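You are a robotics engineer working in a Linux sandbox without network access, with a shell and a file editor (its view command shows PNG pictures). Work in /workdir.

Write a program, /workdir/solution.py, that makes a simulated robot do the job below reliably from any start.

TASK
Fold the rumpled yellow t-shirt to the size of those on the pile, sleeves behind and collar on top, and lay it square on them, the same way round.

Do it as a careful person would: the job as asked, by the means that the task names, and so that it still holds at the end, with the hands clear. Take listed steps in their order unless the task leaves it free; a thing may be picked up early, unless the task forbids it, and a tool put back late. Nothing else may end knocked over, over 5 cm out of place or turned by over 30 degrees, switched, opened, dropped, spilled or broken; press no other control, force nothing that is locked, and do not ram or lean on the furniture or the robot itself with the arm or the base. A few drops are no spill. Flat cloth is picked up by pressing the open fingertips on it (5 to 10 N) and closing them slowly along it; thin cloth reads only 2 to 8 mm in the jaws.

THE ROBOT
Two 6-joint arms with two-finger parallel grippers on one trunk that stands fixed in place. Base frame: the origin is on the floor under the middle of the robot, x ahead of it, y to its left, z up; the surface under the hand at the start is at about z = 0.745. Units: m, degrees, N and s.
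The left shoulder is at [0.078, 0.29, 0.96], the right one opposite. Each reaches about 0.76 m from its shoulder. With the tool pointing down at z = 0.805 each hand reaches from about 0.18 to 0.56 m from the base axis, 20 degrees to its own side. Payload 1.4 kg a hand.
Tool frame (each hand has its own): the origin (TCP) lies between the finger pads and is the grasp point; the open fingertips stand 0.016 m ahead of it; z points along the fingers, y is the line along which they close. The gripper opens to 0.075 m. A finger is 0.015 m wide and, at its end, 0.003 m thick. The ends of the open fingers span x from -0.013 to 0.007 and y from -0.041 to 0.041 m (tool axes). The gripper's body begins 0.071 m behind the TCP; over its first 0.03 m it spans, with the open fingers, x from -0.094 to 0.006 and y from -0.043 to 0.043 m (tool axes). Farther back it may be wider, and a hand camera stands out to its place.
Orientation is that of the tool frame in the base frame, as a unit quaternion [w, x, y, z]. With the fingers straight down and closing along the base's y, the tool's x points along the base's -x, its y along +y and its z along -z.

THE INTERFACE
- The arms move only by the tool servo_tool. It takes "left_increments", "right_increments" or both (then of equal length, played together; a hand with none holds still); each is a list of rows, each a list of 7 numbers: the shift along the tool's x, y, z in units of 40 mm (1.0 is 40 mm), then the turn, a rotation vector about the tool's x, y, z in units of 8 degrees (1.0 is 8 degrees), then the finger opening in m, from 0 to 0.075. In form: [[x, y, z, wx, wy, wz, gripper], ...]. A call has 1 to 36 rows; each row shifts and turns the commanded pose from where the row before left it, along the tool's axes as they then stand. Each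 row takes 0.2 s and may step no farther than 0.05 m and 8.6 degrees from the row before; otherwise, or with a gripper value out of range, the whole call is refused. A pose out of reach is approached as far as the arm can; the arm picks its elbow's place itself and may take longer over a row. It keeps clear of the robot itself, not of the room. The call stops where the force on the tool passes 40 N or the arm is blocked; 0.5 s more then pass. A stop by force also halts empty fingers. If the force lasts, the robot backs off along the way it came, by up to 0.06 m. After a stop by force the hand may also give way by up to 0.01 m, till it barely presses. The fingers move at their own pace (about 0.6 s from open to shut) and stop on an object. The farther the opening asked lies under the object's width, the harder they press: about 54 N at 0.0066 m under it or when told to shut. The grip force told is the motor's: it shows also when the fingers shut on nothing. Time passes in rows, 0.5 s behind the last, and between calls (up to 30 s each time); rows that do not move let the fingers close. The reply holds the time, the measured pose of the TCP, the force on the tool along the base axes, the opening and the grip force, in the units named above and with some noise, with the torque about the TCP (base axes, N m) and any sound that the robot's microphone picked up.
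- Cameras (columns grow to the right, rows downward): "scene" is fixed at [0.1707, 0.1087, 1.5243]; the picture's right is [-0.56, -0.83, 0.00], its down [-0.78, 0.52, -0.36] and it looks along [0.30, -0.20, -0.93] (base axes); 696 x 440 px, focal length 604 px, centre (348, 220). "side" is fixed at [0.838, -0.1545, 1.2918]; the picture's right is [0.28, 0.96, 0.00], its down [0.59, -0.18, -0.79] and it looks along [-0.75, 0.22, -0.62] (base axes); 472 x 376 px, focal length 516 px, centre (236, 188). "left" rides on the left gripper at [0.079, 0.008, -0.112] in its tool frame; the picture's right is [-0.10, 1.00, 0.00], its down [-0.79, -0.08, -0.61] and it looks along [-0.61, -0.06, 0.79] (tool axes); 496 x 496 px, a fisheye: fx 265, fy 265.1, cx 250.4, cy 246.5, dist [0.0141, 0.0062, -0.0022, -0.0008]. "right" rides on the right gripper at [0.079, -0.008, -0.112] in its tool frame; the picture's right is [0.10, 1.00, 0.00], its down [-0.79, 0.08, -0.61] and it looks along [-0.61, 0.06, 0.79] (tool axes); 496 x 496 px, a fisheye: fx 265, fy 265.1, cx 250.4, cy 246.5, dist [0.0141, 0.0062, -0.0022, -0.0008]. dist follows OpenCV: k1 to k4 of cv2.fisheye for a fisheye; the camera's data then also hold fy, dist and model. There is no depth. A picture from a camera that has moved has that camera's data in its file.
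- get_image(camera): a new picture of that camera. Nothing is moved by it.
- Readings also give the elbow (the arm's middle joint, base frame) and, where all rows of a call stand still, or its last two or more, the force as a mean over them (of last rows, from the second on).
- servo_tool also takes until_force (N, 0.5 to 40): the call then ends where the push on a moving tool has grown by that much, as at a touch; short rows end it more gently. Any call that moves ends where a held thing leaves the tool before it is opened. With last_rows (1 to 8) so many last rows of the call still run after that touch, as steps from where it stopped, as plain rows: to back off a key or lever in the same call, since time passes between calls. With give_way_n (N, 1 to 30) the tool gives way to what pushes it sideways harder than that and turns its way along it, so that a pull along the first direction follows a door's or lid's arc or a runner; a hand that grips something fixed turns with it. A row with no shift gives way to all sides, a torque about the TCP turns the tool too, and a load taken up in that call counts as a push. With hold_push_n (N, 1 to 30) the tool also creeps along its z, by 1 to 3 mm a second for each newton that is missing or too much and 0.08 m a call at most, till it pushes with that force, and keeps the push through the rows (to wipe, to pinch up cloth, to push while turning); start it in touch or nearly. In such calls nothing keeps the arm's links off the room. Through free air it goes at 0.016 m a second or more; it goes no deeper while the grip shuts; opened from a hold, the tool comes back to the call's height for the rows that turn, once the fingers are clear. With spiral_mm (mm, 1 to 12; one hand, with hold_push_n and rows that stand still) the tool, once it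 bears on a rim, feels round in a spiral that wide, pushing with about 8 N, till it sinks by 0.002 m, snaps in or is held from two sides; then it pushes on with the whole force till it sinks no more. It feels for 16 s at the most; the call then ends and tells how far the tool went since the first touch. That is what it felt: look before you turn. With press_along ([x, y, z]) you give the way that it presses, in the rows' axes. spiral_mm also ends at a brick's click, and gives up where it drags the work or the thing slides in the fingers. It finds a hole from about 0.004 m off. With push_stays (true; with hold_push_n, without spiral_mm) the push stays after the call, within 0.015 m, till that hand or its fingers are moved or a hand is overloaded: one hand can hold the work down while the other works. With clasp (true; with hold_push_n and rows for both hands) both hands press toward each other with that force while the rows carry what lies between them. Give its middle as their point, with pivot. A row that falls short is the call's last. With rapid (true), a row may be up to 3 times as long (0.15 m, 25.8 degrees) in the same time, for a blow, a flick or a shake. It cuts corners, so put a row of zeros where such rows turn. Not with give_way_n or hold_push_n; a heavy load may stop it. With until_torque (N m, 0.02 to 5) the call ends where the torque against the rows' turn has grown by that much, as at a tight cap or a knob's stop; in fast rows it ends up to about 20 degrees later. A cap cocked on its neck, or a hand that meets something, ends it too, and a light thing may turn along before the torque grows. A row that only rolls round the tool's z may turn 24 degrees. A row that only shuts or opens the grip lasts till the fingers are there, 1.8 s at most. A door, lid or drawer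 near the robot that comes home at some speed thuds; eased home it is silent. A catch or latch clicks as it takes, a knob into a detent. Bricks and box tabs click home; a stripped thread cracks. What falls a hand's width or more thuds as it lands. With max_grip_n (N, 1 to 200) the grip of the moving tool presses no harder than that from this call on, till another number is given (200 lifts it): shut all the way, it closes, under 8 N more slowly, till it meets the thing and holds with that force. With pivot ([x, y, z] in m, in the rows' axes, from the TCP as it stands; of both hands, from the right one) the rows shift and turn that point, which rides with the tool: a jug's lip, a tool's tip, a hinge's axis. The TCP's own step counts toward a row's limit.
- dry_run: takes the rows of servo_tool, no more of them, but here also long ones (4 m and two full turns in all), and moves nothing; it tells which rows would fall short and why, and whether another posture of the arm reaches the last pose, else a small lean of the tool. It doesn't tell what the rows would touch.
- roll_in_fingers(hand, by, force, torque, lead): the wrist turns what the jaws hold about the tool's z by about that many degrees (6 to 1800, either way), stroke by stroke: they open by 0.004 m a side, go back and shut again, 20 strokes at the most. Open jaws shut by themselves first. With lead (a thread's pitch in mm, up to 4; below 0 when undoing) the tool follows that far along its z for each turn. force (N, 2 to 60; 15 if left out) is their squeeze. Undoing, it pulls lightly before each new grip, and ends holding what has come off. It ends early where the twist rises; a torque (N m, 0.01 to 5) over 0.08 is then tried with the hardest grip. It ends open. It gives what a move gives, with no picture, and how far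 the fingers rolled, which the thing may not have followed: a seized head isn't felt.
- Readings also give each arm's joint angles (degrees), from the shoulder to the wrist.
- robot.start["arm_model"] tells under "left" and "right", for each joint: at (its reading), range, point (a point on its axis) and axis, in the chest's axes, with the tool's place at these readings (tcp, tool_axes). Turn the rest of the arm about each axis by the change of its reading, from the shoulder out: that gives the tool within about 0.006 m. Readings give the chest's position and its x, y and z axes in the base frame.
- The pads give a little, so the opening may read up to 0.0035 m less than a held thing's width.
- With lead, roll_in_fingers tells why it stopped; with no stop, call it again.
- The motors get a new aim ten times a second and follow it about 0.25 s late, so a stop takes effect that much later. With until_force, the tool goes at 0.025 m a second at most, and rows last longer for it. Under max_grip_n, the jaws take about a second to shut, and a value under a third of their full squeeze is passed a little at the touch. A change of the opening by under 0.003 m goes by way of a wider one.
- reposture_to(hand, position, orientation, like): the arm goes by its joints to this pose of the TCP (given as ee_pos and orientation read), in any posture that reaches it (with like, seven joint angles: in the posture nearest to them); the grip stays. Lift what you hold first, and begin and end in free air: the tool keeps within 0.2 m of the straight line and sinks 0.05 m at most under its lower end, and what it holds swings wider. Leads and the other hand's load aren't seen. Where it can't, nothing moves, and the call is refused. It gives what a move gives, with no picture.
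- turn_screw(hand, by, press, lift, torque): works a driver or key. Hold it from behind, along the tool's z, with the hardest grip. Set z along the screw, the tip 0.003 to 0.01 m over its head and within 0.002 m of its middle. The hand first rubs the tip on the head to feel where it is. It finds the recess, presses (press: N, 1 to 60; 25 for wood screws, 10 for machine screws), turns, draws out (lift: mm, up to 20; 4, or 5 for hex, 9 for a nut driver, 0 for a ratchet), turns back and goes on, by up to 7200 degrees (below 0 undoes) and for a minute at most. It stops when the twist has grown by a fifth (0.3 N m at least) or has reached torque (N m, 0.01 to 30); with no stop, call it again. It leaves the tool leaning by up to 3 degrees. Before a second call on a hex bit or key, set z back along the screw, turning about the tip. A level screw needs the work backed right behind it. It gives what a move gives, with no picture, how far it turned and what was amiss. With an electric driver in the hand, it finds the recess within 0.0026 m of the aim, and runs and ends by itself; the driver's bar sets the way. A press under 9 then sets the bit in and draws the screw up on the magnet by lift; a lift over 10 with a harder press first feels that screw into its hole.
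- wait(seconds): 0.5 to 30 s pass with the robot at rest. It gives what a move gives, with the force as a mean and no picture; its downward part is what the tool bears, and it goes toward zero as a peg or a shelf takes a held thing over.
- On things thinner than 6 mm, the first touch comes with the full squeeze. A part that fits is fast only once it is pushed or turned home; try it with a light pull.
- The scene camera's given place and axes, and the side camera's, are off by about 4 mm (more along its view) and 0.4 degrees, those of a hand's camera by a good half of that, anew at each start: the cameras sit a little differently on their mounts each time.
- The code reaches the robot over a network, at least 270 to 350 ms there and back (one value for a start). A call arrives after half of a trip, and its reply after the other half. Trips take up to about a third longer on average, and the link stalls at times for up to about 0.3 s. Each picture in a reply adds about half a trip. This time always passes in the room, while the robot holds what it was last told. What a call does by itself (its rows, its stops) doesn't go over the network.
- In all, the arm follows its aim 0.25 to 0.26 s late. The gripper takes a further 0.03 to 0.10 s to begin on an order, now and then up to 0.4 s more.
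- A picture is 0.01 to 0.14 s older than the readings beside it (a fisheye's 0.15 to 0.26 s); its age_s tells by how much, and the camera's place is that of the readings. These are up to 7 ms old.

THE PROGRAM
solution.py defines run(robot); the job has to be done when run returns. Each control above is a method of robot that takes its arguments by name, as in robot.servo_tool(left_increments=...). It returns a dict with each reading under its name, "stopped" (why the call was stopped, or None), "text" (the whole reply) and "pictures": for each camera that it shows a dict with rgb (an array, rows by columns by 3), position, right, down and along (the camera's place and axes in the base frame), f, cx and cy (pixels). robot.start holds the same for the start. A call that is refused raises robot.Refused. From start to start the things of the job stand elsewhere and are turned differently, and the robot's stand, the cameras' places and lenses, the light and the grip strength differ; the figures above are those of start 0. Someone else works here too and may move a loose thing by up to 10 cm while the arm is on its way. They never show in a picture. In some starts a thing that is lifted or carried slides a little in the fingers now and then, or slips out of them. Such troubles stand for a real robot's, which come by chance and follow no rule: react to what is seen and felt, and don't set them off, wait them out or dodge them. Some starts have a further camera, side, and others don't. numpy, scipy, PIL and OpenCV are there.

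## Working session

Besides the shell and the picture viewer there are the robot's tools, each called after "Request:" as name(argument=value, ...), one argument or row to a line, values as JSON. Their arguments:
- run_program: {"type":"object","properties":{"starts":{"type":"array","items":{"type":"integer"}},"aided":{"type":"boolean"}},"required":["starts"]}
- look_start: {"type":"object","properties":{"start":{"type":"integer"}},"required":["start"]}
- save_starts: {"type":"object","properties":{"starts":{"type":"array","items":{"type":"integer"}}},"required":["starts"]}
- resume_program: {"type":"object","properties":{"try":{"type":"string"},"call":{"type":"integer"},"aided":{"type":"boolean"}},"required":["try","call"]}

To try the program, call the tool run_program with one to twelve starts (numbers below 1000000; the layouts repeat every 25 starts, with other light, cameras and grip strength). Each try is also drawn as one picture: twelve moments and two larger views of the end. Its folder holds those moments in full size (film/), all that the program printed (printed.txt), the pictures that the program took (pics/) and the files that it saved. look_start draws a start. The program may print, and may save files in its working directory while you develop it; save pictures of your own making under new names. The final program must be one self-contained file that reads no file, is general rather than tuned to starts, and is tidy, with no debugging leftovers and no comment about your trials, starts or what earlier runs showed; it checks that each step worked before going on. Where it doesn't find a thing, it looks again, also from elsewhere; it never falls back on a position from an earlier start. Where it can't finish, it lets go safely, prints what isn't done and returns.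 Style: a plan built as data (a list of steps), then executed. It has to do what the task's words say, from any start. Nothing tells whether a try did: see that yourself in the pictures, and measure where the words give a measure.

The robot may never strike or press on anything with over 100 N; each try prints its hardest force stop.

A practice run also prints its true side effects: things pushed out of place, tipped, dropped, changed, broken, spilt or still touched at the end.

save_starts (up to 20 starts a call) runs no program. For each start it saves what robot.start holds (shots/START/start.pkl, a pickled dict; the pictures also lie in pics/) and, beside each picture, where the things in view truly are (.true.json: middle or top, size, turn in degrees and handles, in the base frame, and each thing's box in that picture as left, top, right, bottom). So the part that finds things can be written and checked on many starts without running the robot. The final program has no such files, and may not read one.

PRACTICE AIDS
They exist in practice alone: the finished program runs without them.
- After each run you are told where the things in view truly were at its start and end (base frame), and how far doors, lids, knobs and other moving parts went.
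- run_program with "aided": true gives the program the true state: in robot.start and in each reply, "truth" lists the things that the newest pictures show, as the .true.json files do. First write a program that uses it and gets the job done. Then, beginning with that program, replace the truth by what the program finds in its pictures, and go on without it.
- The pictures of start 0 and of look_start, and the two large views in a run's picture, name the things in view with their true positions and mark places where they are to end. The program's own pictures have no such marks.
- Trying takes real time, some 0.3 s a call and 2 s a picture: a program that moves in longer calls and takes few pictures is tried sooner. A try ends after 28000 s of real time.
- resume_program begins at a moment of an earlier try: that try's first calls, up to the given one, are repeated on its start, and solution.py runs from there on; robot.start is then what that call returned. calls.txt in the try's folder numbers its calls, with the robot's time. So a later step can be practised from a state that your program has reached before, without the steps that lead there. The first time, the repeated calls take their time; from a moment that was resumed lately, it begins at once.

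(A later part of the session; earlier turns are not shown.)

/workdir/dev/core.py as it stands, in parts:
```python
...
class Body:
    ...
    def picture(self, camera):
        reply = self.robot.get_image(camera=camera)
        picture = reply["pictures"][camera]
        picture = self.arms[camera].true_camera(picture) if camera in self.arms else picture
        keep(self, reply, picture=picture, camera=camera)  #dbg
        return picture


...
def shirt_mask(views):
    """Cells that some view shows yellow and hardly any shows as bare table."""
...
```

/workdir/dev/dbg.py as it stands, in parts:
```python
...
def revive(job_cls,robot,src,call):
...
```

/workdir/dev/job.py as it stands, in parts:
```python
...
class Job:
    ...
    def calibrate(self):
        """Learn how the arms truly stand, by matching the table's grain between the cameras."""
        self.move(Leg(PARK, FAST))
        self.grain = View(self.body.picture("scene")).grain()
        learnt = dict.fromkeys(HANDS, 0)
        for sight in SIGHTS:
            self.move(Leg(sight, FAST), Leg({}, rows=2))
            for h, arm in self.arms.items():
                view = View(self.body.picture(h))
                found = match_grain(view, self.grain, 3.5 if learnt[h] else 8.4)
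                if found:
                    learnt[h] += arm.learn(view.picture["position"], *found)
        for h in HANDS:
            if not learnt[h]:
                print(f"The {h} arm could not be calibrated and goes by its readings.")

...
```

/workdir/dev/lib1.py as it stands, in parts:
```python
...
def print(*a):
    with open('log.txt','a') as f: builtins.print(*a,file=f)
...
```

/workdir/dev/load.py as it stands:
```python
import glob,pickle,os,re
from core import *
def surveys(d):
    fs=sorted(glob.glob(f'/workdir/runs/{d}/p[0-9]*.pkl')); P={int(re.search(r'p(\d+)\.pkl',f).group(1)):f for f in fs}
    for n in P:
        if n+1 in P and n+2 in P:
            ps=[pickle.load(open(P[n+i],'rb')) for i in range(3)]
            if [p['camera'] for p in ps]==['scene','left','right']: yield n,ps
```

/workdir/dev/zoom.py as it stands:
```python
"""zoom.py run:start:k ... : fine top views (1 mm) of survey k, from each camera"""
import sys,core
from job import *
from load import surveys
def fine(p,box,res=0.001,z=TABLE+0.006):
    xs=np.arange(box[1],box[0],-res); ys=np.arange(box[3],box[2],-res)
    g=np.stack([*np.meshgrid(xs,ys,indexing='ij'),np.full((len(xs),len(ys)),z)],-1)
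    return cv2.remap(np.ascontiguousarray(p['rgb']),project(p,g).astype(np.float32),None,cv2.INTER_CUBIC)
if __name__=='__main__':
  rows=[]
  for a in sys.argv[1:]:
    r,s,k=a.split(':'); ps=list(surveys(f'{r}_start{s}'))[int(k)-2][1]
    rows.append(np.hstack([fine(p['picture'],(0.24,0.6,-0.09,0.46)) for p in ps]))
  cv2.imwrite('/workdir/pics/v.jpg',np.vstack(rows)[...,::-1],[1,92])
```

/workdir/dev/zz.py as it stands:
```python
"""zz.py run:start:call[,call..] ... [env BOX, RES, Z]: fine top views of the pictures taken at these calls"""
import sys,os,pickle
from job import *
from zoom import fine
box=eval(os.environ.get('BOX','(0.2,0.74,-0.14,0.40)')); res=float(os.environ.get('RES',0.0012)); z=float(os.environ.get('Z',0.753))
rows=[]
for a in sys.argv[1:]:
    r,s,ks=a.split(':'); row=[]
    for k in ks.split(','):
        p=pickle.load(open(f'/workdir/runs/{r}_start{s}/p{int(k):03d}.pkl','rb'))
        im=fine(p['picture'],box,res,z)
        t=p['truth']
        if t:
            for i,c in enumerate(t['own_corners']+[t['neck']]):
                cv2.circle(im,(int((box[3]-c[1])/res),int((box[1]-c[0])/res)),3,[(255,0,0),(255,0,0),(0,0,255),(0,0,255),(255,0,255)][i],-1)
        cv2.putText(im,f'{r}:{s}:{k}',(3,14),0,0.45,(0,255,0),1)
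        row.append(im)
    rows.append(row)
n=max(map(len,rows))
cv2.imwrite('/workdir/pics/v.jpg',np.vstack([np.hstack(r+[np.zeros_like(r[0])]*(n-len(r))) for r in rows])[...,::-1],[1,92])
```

View /workdir/pics/v.jpg

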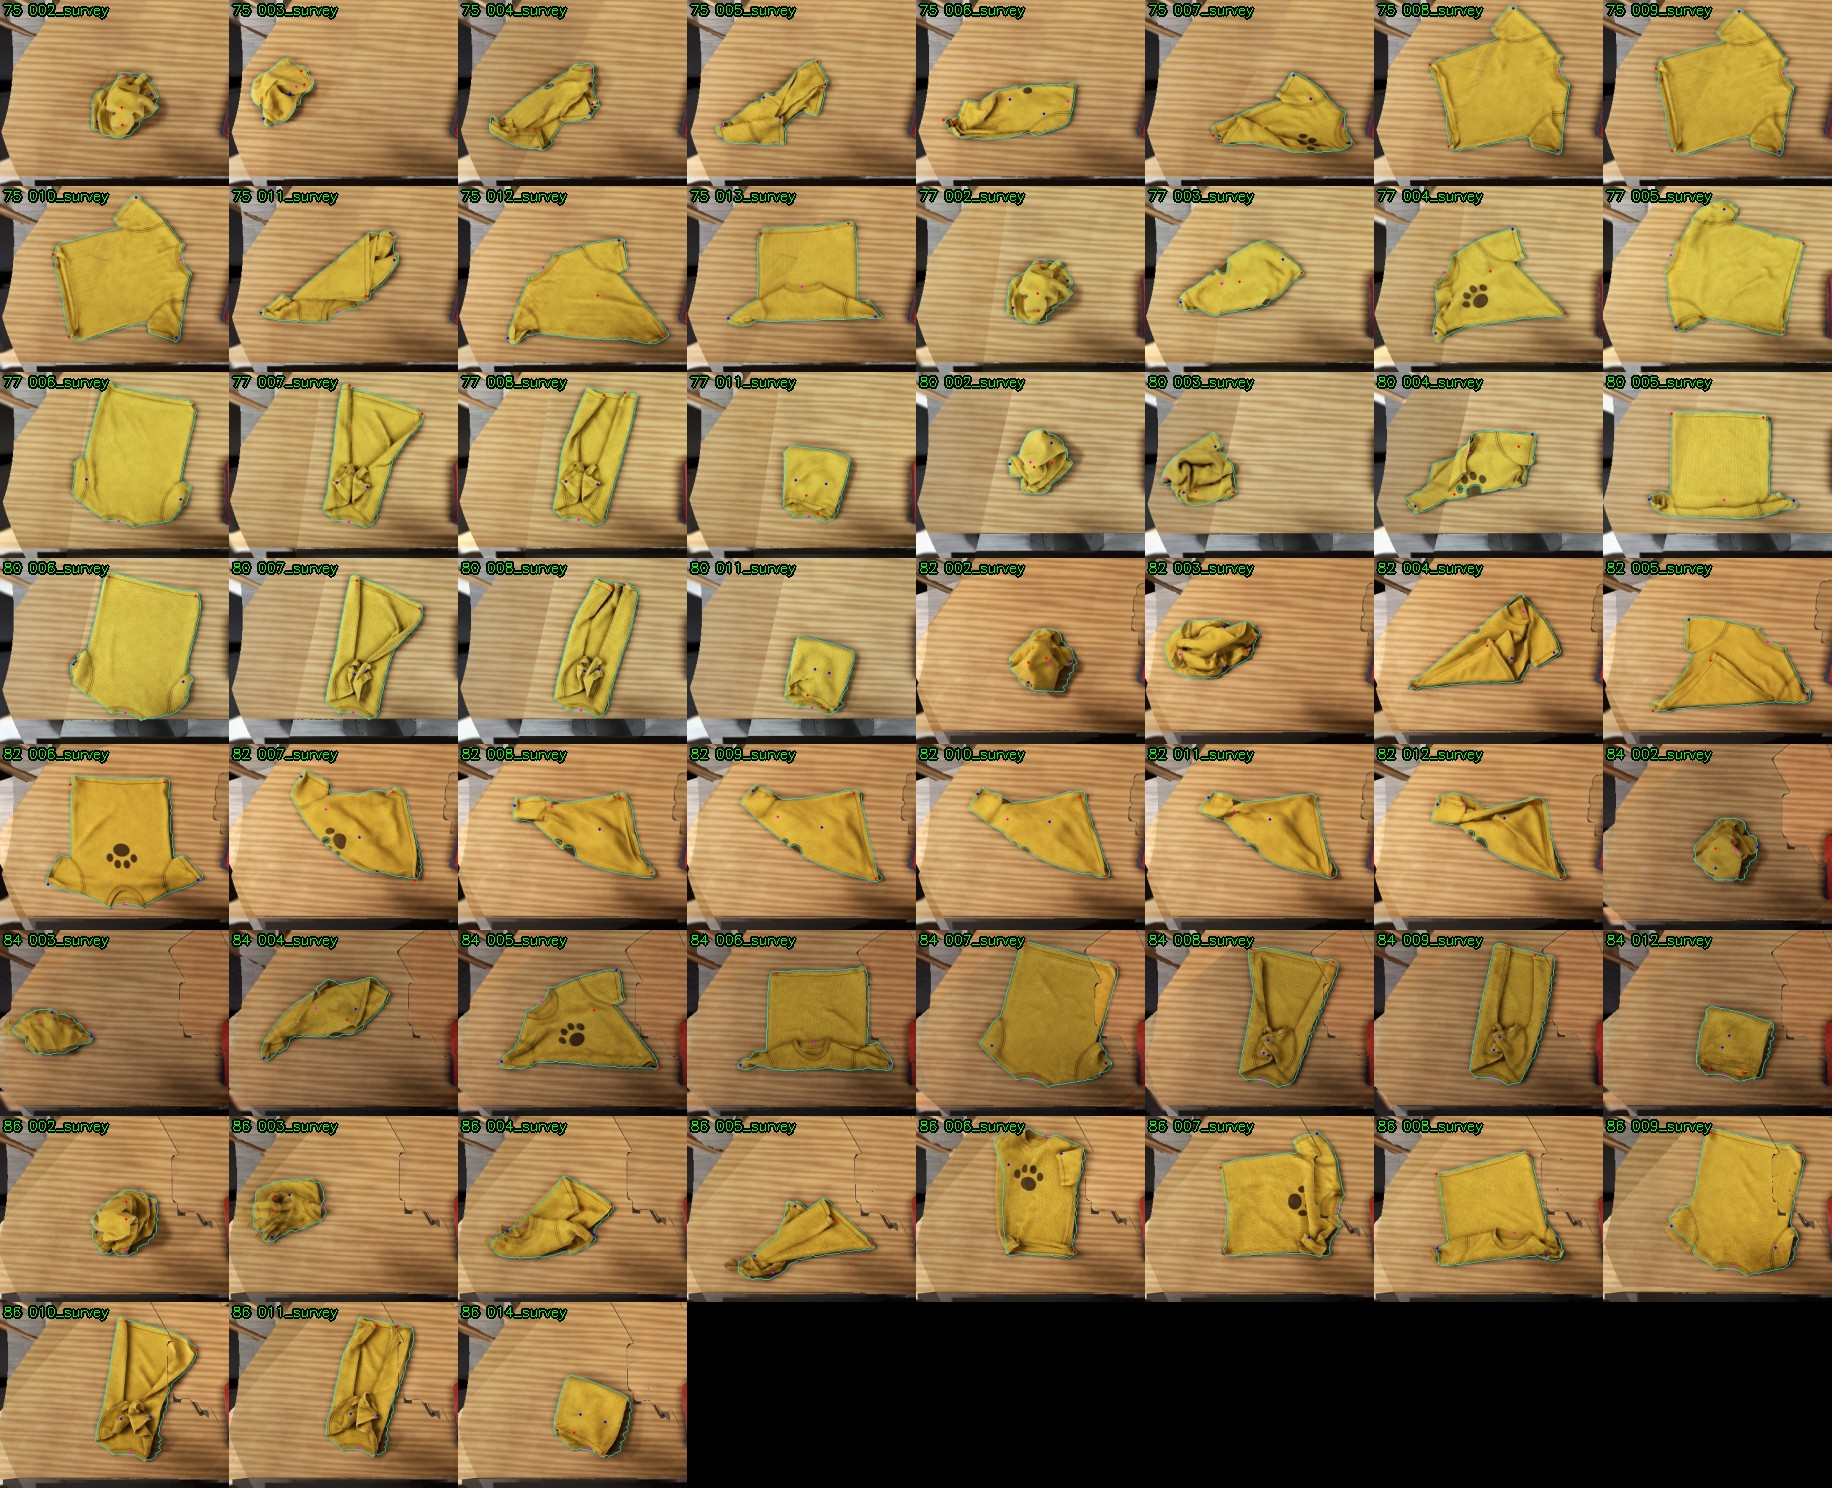

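```bash
cd /workdir; for d in runs/02[2-6]_*; do if grep -q "STEP fold the sleeves" $d/log.txt; then echo "$d: $(awk '/STEP fold the sleeves/{f=1} f' $d/log.txt | grep -o 'top 0\.[0-9]*$' | tr '\n' ' ')"; fi; done; grep -B8 "STEP fold the sleeves" runs/02[2-6]_*/log.txt | grep truth | cut -c1-220; sed -n '/STEP fold the hem up/,$p' runs/026_start80/log.txt | cut -c1-300 | grep -v 'pic \|grain\|saved' | head -60
```

```text
runs/022_start54: top 0.777 
runs/023_start54: top 0.779 top 0.785 
runs/024_start54: top 0.779 top 0.781 top 0.779 top 0.785 top 0.785 top 0.784 top 0.834 top 0.834 
runs/025_start54: top 0.8 top 0.8 
runs/026_start77: top 0.791 top 0.788 top 0.787 top 0.795 top 0.79 top 0.831 top 0.831 
runs/026_start80: top 0.789 top 0.789 top 0.789 top 0.791 
runs/026_start84: top 0.786 top 0.783 top 0.783 top 0.789 top 0.789 top 0.828 top 0.828 
runs/026_start86: top 0.796 top 0.797 top 0.796 top 0.793 top 0.794 top 0.839 top 0.839 
runs/022_start54/log.txt-   truth [[0.681, 0.145, 0.755], [0.654, 0.055, 0.769], [0.331, -0.104, 0.753], [0.402, 0.283, 0.746]] neck [0.261, 0.146, 0.747] open 0.81 top 0.777
runs/026_start77/log.txt-   truth [[0.689, 0.197, 0.747], [0.614, -0.085, 0.757], [0.31, -0.042, 0.746], [0.374, 0.262, 0.752]] neck [0.24, 0.156, 0.747] open 0.91 top 0.779
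runs/026_start80/log.txt-   truth [[0.659, 0.187, 0.752], [0.597, -0.09, 0.752], [0.322, -0.051, 0.746], [0.377, 0.303, 0.746]] neck [0.221, 0.136, 0.747] open 0.92 top 0.78
runs/026_start84/log.txt-   truth [[0.68, 0.185, 0.756], [0.599, -0.113, 0.751], [0.292, -0.074, 0.746], [0.347, 0.296, 0.746]] neck [0.241, 0.159, 0.747] open 0.93 top 0.775
runs/026_start86/log.txt-   truth [[0.667, 0.192, 0.763], [0.601, -0.1, 0.751], [0.296, -0.017, 0.746], [0.365, 0.319, 0.752]] neck [0.234, 0.121, 0.747] open 0.92 top 0.769
STEP fold the hem up to the collar 200.8
#87 [991s cpu24.4 t=205.0] n=2 | l [0.373, 0.37, 1.096] e[3, 0, -4] F[-1, 0, -2] w54.0 | r [0.373, -0.16, 1.101] e[3, 0, 1] F[0, 1, 0] w54.0
   axes left [0.636 0.086] wanted [-61.] got -60 41
   axes right [ 0.613 -0.021] wanted [29.] got 31 35
#88 dry 14 ok
#89 [1010s cpu24.9 t=209.9] n=14 | l [0.636, 0.096, 0.767] e[22, -1, 25] F[6, 0, 4] w2.4 | r [0.61, -0.017, 0.77] e[19, 9, 27] F[4, 0, 5] w5.3
   truth [[0.637, 0.044, 0.751], [0.637, 0.0, 0.764], [0.37, 0.081, 0.769], [0.365, 0.128, 0.766]] neck [0.239, 0.138, 0.747] open 0.49 top 0.789
   half 0.05255407281818182
#92 [1060s cpu25.3 t=216.6] n=23 | l [0.25, 0.213, 0.851] e[-3, -1, -5] F[0, -2, -3] w35.0 | r [0.217, 0.094, 0.849] e[-2, -3, -7] F[1, 1, -3] w34.8
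#93 [1063s cpu25.3 t=218.6] n=6 | l [0.367, 0.369, 1.1] e[-3, -1, 0] F[-3, -2, -3] w0.0 | r [0.368, -0.158, 1.102] e[-2, 2, 2] F[-2, -1, -2] w0.0
   truth [[0.278, 0.15, 0.755], [0.238, 0.106, 0.761], [0.35, 0.082, 0.77], [0.362, 0.128, 0.766]] neck [0.238, 0.138, 0.747] open 0.27 top 0.791
STATE 96
   refit 0.942 Frame(top=array([0.23097652, 0.14618199]), head=np.float64(165.69863378885475))
STEP look at the pile again 218.6
#97 [1074s cpu26.6 t=224.3] n=11 | l [0.367, 0.369, 1.1] e[-3, -1, 0] F[-1, -2, -3] w0.0 | r [0.379, -0.27, 1.098] e[-1, 0, -2] F[2, 0, 2] w0.0
#99 [1080s cpu27.4 t=228.5] n=11 | l [0.367, 0.369, 1.1] e[-3, -1, 0] F[-2, -2, -2] w0.0 | r [0.38, -0.27, 1.099] e[0, 0, -1] F[3, 0, 3] w0.0
   pile fits [(np.float64(0.856), 0), (np.float64(0.667), 74), (np.float64(0.852), -180), (np.float64(0.658), -76)]
pile 0.8558968305587769 Frame(top=array([ 0.54402219, -0.28998629]), head=np.float64(0.006582283278362411)) {'name': 'folded red t-shirt', 'centre': [0.434, -0.286, 0.776], 'size': [0.189, 0.229, 0.021], 'yaw': -91.0, 'tilt': 0, 'foot_top_z': [0.766, 0.787]}
STEP turn the shirt over onto the pile 228.5
#101 [1085s cpu28.2 t=231.4] n=2 | l [0.367, 0.369, 1.101] e[-3, -1, 1] F[-2, -2, -2] w64.1 | r [0.38, -0.27, 1.098] e[0, 0, -2] F[2, 2, 2] w64.1
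   axes left [0.281 0.206] wanted [-104.] got -103 24
   axes right [0.241 0.071] wanted [76.] got 76 24
#102 dry 14 right hand would fall short: row 6, 7, 8, 9, 10, 11, 12, 13, 14 (row 6: the arm would meet the robot's body; short by 0.004 m and 0.0 degrees; another posture of the arm reaches the last pose)
   axes right [0.241 0.071] wanted [76.] got 92 24
#103 dry 14 right hand would fall short: row 8, 9, 10, 11, 12, 13, 14 (row 8: the arm would meet the robot's body; short by 0.023 m and 0.0 degrees; another posture of the arm reaches the last pose)
   axes right [0.241 0.071] wanted [76.] got 60 24
#104 dry 14 right hand would fall short: row 6, 7, 8, 9, 10, 11, 12, 13, 14 (row 6: the arm would meet the robot's body; short by 0.007 m and 0.0 degrees; no clear posture reaches the last pose from here; it does with the tool turned by [-13.0, 7.0, -1.0] degrees about the base axes)
   axes right [0.241 0.071] wanted [76.] got 108 24
#105 dry 14 right hand would fall short: row 7, 8, 9, 10, 11, 12, 13, 14 (row 7: the arm would meet the robot's body; short by 0.003 m and 0.0 degrees; no clear posture reaches the last pose from here; it does with the tool turned by [-5.0, 13.0, 6.0] degrees about the base axes)
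TROUBLE the place to pinch is out of reach
#106 [1090s cpu28.7 t=234.3] n=2 | l [0.367, 0.369, 1.101] e[-3, -1, 1] F[-1, -1, -1] w0.0 | r [0.368, -0.163, 1.099] e[-2, -3, -1] F[-4, -4, -6] w0.0
```

```bash
cd /workdir; ls runs/026_start84/film; cat runs/026_start84/calls.txt | tail -25 | cut -c1-150; cat dev/fake.py dev/ft.py dev/t11.py; cat shots/0/pics/*true.json | head -60
```

```text
00_0s.png
01_19s.png
02_31s.png
03_54s.png
04_88s.png
05_111s.png
06_140s.png
07_166s.png
08_198s.png
09_240s.png
10_270s.png
11_290s.png
112 244.5 s get_image
113 248.4 s servo_tool
114 248.7 s get_image
115 252.8 s servo_tool
116 253.1 s get_image
117 256.2 s servo_tool
118 256.7 s dry_run
119 261.0 s servo_tool
120 261.3 s get_image
121 261.8 s get_image
122 265.1 s servo_tool
123 265.4 s get_image
124 265.9 s get_image
125 270.5 s servo_tool
126 270.9 s get_image
127 271.4 s get_image
128 271.9 s get_image
129 277.8 s servo_tool
130 281.0 s servo_tool
131 281.4 s get_image
132 285.3 s servo_tool
133 285.7 s get_image
134 289.1 s servo_tool
135 289.4 s get_image
136 289.9 s get_image
"""kinematic stand-in for the robot: checks rows and reach offline"""
import pickle,numpy as np
from core import *
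import core
class Refused(Exception): pass
class Fake:
    Refused=Refused
    def __init__(s,st=0):
        s.start=pickle.load(open(f'/workdir/shots/{st}/start.pkl','rb')); s.state=dict(s.start); s.t=0
        s.arms={h:Arm(h,s.start) for h in HANDS}
        for a in s.arms.values(): a.low-=a.MARGIN; a.high+=a.MARGIN
        s.trace=[]
    def servo_tool(s,rapid=False,**k):
        n=0;txt=''
        tr={}
        for h in HANDS:
            rows=k.get(h+'_increments')
            if not rows: continue
            assert 1<=len(rows)<=36; n=len(rows); a=s.arms[h]; p,R=a.command; tr[h]=[]
            for r in rows:
                assert np.linalg.norm(r[:3])*0.04<=0.05*(3 if rapid else 1) and np.linalg.norm(r[3:6])*8<=8.6*(3 if rapid else 1) and 0<=r[6]<=0.075
                p=p+R@np.array(r[:3])*0.04; R=R@turn(np.radians(np.array(r[3:6])*8))
                q0=a.goal; a.goal=a.solve(p,R,a.goal,60); pp,RR=a.chain(a.goal)[:2]
                if np.linalg.norm(pp-p)>0.002 or np.linalg.norm(turn_between(R,RR))>0.02: txt+=f'{h} out of reach {p}\n'
                if np.abs(a.goal-q0).max()>0.5 and not rapid: print('  fast joint',h,np.degrees(a.goal-q0).round())
                tr[h].append(a.goal)
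            a.command=(p,R); x,y,z,w=Rotation.from_matrix(R).as_quat(); q=np.degrees(a.goal)
            s.state.update({h+'_ee_pos':list(p),h+'_orientation':[w,x,y,z],h+'_joint angles':[q[0],q[1],0,*q[2:]],h+'_gripper_width':max(rows[-1][6],0.004)})
        for i in range(n): s.trace.append({h:(tr[h][i] if h in tr else s.arms[h].goal) for h in HANDS})
        s.t+=0.2*n+0.85; s.state.update(time_s=round(s.t,1),text=txt,stopped=None)
        return s.state
    def get_image(s,camera):
        s.t+=0.45
        return {'pictures':{camera:s.start['pictures'].get(camera)}}
    def dry_run(s,**k):
        s.t+=0.33; return {'text':'every row is in reach'}
import sys
from fake import *
import dbg,pickle,job,time
from job import *
from load import surveys
seq=[ps for n,ps in surveys('022_start54')][:7]+[ps for n,ps in surveys('024_start54')]
f=Fake(54)
def survey(self,z=TABLE+0.003):
    self.move(Leg(LOOK,FAST),Leg({},rows=2))
    ps=seq.pop(0); self.views=[View(p['picture'],z) for p in ps]; self.mask=shirt_mask(self.views)
def find_pile(self): self.pile=Frame(np.array([0.517,-0.243]),17.0)
def check(self): self.move(Leg(OVER_PILE[0],FAST),Leg(OVER_PILE[1],FAST),Leg(PARK,FAST))
Job.survey=survey
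for s in PLAN:
    if s.do==Job.find_pile: s.do=find_pile
    if s.do==Job.check: s.do=check
dbg.peek=lambda *a:None
ST['once']=True
run(f,None,1)
from fake import *
from job import *
ST['verbose']=False
for py in (-0.29,-0.2):
  for name,w in (('away',0.297),('away',0.26),('away',0.34),('aside',0.297),('aside',0.34),('ends',0.2),('ends',0.3),('ends',0.4),('ends',0.5)):
    f=Fake(26); j=Job(f); j.pile=Frame(np.array([0.47,py]),5.0)
    j.move(Leg({h:tips_at(tool(0,20),xy,TABLE,0.0) for h,xy in Line((0.45,0.13)).ends(0.2).items()},FAST))
    f.trace=[]; st=j.stretch
    def stretch(line,z):
        j.carry(Leg(j.held(line,w+0.06,z),0.07)); return w
    j.stretch=stretch
    try: j.lay(name); r='ok'
    except Trouble as t: r=str(t)+f.state['text']
    q={h:np.degrees([t[h] for t in f.trace]) for h in HANDS}
    print(round(j.room(),3),name,w,r,len(f.trace),{h:(int(q[h][:,2].min()),int(np.abs(np.diff(q[h],axis=0)).max()),int(np.abs(q[h][:,4]-90).max())) for h in HANDS})
{"time_s": 0.0, "things": [{"name": "small yellow t-shirt", "centre": [0.385, 0.145, 0.779], "corners": [[0.408, 0.035, 0.754], [0.487, 0.121, 0.747], [0.347, 0.245, 0.751], [0.279, 0.162, 0.758]], "top_z": 0.865, "own_corners": [[0.317, 0.145, 0.747], [0.374, 0.146, 0.746], [0.415, 0.051, 0.746], [0.327, 0.227, 0.751]], "lies_open": 0.21, "neck": [0.477, 0.139, 0.746], "box": [179, 113, 319, 245]}, {"name": "folded red t-shirt", "centre": [0.363, -0.279, 0.776], "size": [0.189, 0.229, 0.021], "yaw": -106.0, "tilt": 0, "foot_top_z": [0.766, 0.787], "box": [-20, 142, 80, 265]}, {"name": "folded blue t-shirt", "centre": [0.361, -0.275, 0.755], "size": [0.189, 0.229, 0.021], "yaw": -109.0, "tilt": 0, "foot_top_z": [0.743, 0.767], "box": [-12, 134, 86, 254]}]}{"time_s": 0.0, "things": [{"name": "small yellow t-shirt",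 "centre": [0.385, 0.145, 0.779], "corners": [[0.408, 0.035, 0.754], [0.487, 0.121, 0.747], [0.347, 0.245, 0.751], [0.279, 0.162, 0.758]], "top_z": 0.865, "own_corners": [[0.317, 0.145, 0.747], [0.374, 0.146, 0.746], [0.415, 0.051, 0.746], [0.327, 0.227, 0.751]], "lies_open": 0.21, "neck": [0.477, 0.139, 0.746], "box": [344, 144, 468, 273]}, {"name": "folded red t-shirt", "centre": [0.363, -0.279, 0.776], "size": [0.189, 0.229, 0.021], "yaw": -106.0, "tilt": 0, "foot_top_z": [0.766, 0.787], "box": [83, 68, 224, 240]}, {"name": "folded blue t-shirt", "centre": [0.361, -0.275, 0.755], "size": [0.189, 0.229, 0.021], "yaw": -109.0, "tilt": 0, "foot_top_z": [0.743, 0.767], "box": [104, 65, 233, 232]}]}{"time_s": 0.0, "things": [{"name": "small yellow t-shirt", "centre": [0.385, 0.145, 0.779], "corners": [[0.408, 0.035, 0.754], [0.487, 0.121, 0.747], [0.347, 0.245, 0.751], [0.279, 0.162, 0.758]], "top_z": 0.865, "own_corners": [[0.317, 0.145, 0.747], [0.374, 0.146, 0.746], [0.415, 0.051, 0.746], [0.327, 0.227, 0.751]], "lies_open": 0.21, "neck": [0.477, 0.139, 0.746], "box": [169, 245, 307, 418]}, {"name": "folded red t-shirt", "centre": [0.363, -0.279, 0.776], "size": [0.189, 0.229, 0.021], "yaw": -106.0, "tilt": 0, "foot_top_z": [0.766, 0.787], "box": [423, 95, 592, 248]}, {"name": "folded blue t-shirt", "centre": [0.361, -0.275, 0.755], "size": [0.189, 0.229, 0.021], "yaw": -109.0, "tilt": 0, "foot_top_z": [0.743, 0.767], "box": [421, 132, 582, 257]}]}{"time_s": 0.0, "things": [{"name": "small yellow t-shirt", "centre": [0.385, 0.145, 0.779], "corners": [[0.408, 0.035, 0.754], [0.487, 0.121, 0.747], [0.347, 0.245, 0.751], [0.279, 0.162, 0.758]], "top_z": 0.865, "own_corners": [[0.317, 0.145, 0.747], [0.374, 0.146, 0.746], [0.415, 0.051, 0.746], [0.327, 0.227, 0.751]], "lies_open":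 0.21, "neck": [0.477, 0.139, 0.746], "box": [274, 191, 412, 326]}, {"name": "folded red t-shirt", "centre": [0.363, -0.279, 0.776], "size": [0.189, 0.229, 0.021], "yaw": -106.0, "tilt": 0, "foot_top_z": [0.766, 0.787], "box": [0, 244, 114, 376]}, {"name": "folded blue t-shirt", "centre": [0.361, -0.275, 0.755], "size": [0.189, 0.229, 0.021], "yaw": -109.0, "tilt": 0, "foot_top_z": [0.743, 0.767], "box": [79, 254, 123, 376]}]}
```

```bash
cd /workdir; cat dev/prof.py; for s in 77 80 84 86; do echo == $s; awk '/STEP fold the sleeves/{f=1} f' runs/026_start$s/log.txt | grep -E "corner \[|STATE|refit|half"; done; cd dev; python3 prof.py 026:77:64 026:77:76 026:77:88 026:77:98 026:80:62 026:80:74 026:80:86 026:80:96 026:84:78 026:84:90 026:84:102 026:84:112 026:86:106 026:86:118 026:86:130 026:86:140 2>&1 | tail -60
```

```text
import sys
from job import *
import dbg
for a in sys.argv[1:]:
    r,s,k=a.split(':')
    j=dbg.revive(Job,None,f'{r}_start{s}',int(k))
    side,down=j.frame.measure(cells_of(j.mask))
    print(a,'down',down.min().round(3),down.max().round(3))
    for d in np.arange(0.03,down.max(),0.04):
        x=side[abs(down-d)<0.004]
        if len(x): print(f'   {d:.2f}: {x.min():.3f} {x.max():.3f}  w {np.ptp(x):.3f}')
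== 77
STATE 76
   refit 0.929 Frame(top=array([0.23695606, 0.16900282]), head=np.float64(162.92745307905318))
   corner [-0.13   0.424] [-0.133  0.399]
   corner [0.14  0.405] [0.143 0.38 ]
STATE 88
   refit 0.933 Frame(top=array([0.24221637, 0.16173507]), head=np.float64(164.83574807796242))
   half 0.0621075511462101
STATE 98
   refit 0.913 Frame(top=array([0.24801515, 0.15088312]), head=np.float64(169.62890385963237))
== 80
STATE 74
   refit 0.882 Frame(top=array([0.22057767, 0.16085496]), head=np.float64(161.38440313915902))
   corner [-0.124  0.428] [-0.126  0.403]
   corner [0.119 0.405] [0.128 0.38 ]
STATE 86
   refit 0.923 Frame(top=array([0.2286574 , 0.15690323]), head=np.float64(163.83429636385648))
   half 0.05255407281818182
STATE 96
   refit 0.942 Frame(top=array([0.23097652, 0.14618199]), head=np.float64(165.69863378885475))
== 84
STATE 90
   refit 0.942 Frame(top=array([0.23161213, 0.1500454 ]), head=np.float64(166.47731230403934))
   corner [-0.15   0.404] [-0.15   0.379]
   corner [0.133 0.425] [0.138 0.4  ]
STATE 102
   refit 0.905 Frame(top=array([0.2375894, 0.1479974]), head=np.float64(168.02898836129225))
   half 0.08027976858348564
STATE 112
   refit 0.814 Frame(top=array([0.23951721, 0.15834209]), head=np.float64(168.0929011423401))
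== 86
STATE 118
   refit 0.93 Frame(top=array([0.23267782, 0.15416351]), head=np.float64(162.79435429944942))
   corner [-0.132  0.42 ] [-0.132  0.395]
   corner [0.134 0.398] [0.14  0.373]
STATE 130
   refit 0.922 Frame(top=array([0.24456948, 0.14918573]), head=np.float64(163.93874463707414))
   half 0.07065499033728863
STATE 140
   refit 0.79 Frame(top=array([0.2337036 , 0.12757373]), head=np.float64(163.07632925184203))
026:84:102 down 0.0 0.437
   0.03: -0.089 0.082  w 0.171
   0.07: -0.093 0.092  w 0.184
   0.11: -0.096 0.104  w 0.200
   0.15: -0.096 0.107  w 0.203
   0.19: -0.099 0.107  w 0.206
   0.23: -0.102 0.105  w 0.207
   0.27: -0.102 0.106  w 0.209
   0.31: -0.102 0.107  w 0.208
   0.35: -0.103 0.102  w 0.205
   0.39: -0.103 0.098  w 0.201
   0.43: -0.103 0.091  w 0.194
026:84:112 down 0.006 0.224
   0.03: -0.097 0.109  w 0.206
   0.07: -0.105 0.112  w 0.217
   0.11: -0.108 0.119  w 0.227
   0.15: -0.108 0.117  w 0.225
   0.19: -0.098 0.118  w 0.216
026:86:106 down 0.022 0.467
   0.03: 0.087 0.155  w 0.068
   0.07: -0.175 0.180  w 0.355
   0.11: -0.215 0.185  w 0.399
   0.15: -0.220 0.199  w 0.419
   0.19: -0.225 0.212  w 0.437
   0.23: -0.232 0.223  w 0.455
   0.27: -0.208 0.238  w 0.446
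   0.31: -0.203 0.247  w 0.449
   0.35: -0.186 0.175  w 0.361
   0.39: -0.157 0.031  w 0.189
   0.43: -0.088 0.000  w 0.088
026:86:118 down -0.007 0.43
   0.03: -0.100 0.102  w 0.201
   0.07: -0.104 0.104  w 0.209
   0.11: -0.101 0.090  w 0.191
   0.15: -0.102 0.093  w 0.195
   0.19: -0.105 0.096  w 0.201
   0.23: -0.106 0.093  w 0.199
   0.27: -0.109 0.106  w 0.215
   0.31: -0.113 0.132  w 0.245
   0.35: -0.116 0.149  w 0.265
   0.39: -0.118 0.147  w 0.264
   0.43: -0.118 -0.101  w 0.016
026:86:130 down 0.005 0.448
   0.03: -0.086 0.099  w 0.185
   0.07: -0.095 0.101  w 0.197
   0.11: -0.097 0.095  w 0.192
   0.15: -0.099 0.095  w 0.194
   0.19: -0.104 0.089  w 0.193
   0.23: -0.105 0.091  w 0.197
   0.27: -0.110 0.093  w 0.203
   0.31: -0.110 0.092  w 0.202
   0.35: -0.103 0.093  w 0.196
   0.39: -0.099 0.092  w 0.190
   0.43: -0.095 0.084  w 0.178
026:86:140 down -0.005 0.222
   0.03: -0.087 0.127  w 0.214
   0.07: -0.103 0.130  w 0.234
   0.11: -0.105 0.129  w 0.234
   0.15: -0.107 0.123  w 0.230
   0.19: -0.107 0.116  w 0.223
```

```bash
cd /workdir/dev; BOX='(0.2,0.72,-0.16,0.36)' RES=0.0011 python3 zz.py 026:77:62,74,86 026:80:60,72,84 026:84:76,88,100 2>&1 | tail -3
```

```text
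(no output)
```

View /workdir/pics/v.jpg

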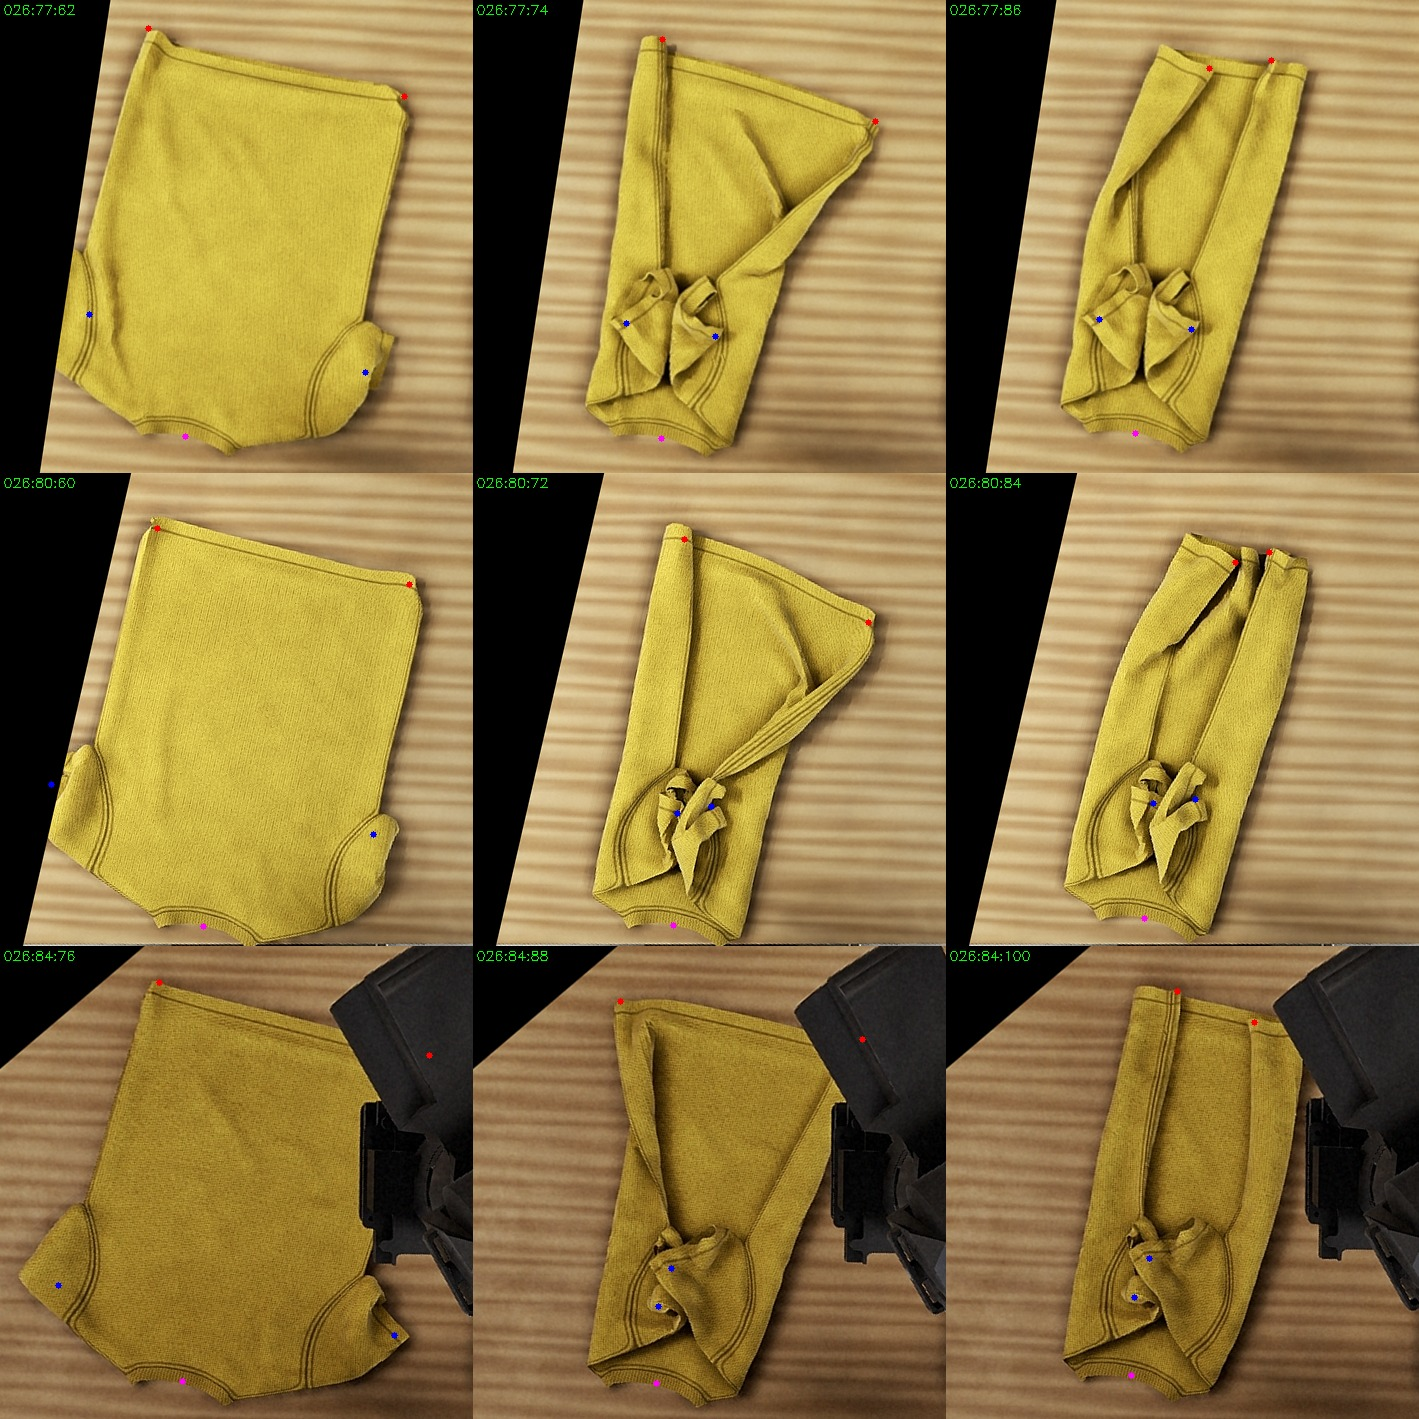

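```bash
cd /workdir/dev; cat > cls.py <<'E'
"""cls.py run:start:state ... : classes of each view round the shirt"""
import sys,os
from job import *
import dbg
ST['verbose']=False
rows=[]; H=int(os.environ.get('H',80)); S=float(os.environ.get('S',2))
for a in sys.argv[1:]:
    r,s,k=a.split(':')
    j=dbg.revive(Job,None,f'{r}_start{s}',int(k)); j.mask=shirt_mask(j.views)
    c=np.argwhere(j.mask).mean(0).astype(int); row=[]
    cut_=lambda im: cv2.resize(np.ascontiguousarray(np.pad(im,((H,H),(H,H),(0,0)))[c[0]:c[0]+2*H,c[1]:c[1]+2*H]),None,fx=S,fy=S,interpolation=cv2.INTER_NEAREST)
    for v in j.views:
        im=v.rgb.copy(); cv2.drawContours(im,cv2.findContours(j.mask.astype(np.uint8),cv2.RETR_EXTERNAL,cv2.CHAIN_APPROX_NONE)[0],-1,(0,255,255),1)
        cl=np.zeros_like(im); cl[v.wood]=(120,80,40); cl[v.yellow]=(255,255,0); cl[v.red]=(255,0,0)
        row+=[cut_(im),cut_(cl)]
    print(a,[(v.picture['position'].round(2).tolist(),round(float(v.blur[tuple(c)])*1000,1)) for v in j.views])
    rows.append(np.hstack(row))
cv2.imwrite('/workdir/pics/v.jpg',np.vstack(rows)[...,::-1],[1,92])
E
python3 cls.py 026:86:140 026:84:112 026:77:98 026:80:96
```

```text
026:86:140 [([0.22, -0.13, 1.53], 1.4), ([0.34, 0.47, 1.2], 2.8), ([0.34, -0.26, 1.19], 2.8)]
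026:84:112 [([0.23, -0.11, 1.56], 1.5), ([0.35, 0.46, 1.19], 2.7), ([0.34, -0.26, 1.19], 2.9)]
026:77:98 [([0.37, 0.1, 1.55], 1.3), ([0.35, 0.47, 1.19], 2.6), ([0.35, -0.26, 1.18], 3.0)]
026:80:96 [([0.43, 0.12, 1.54], 1.3), ([0.34, 0.47, 1.19], 2.7), ([0.34, -0.26, 1.19], 2.9)]
```

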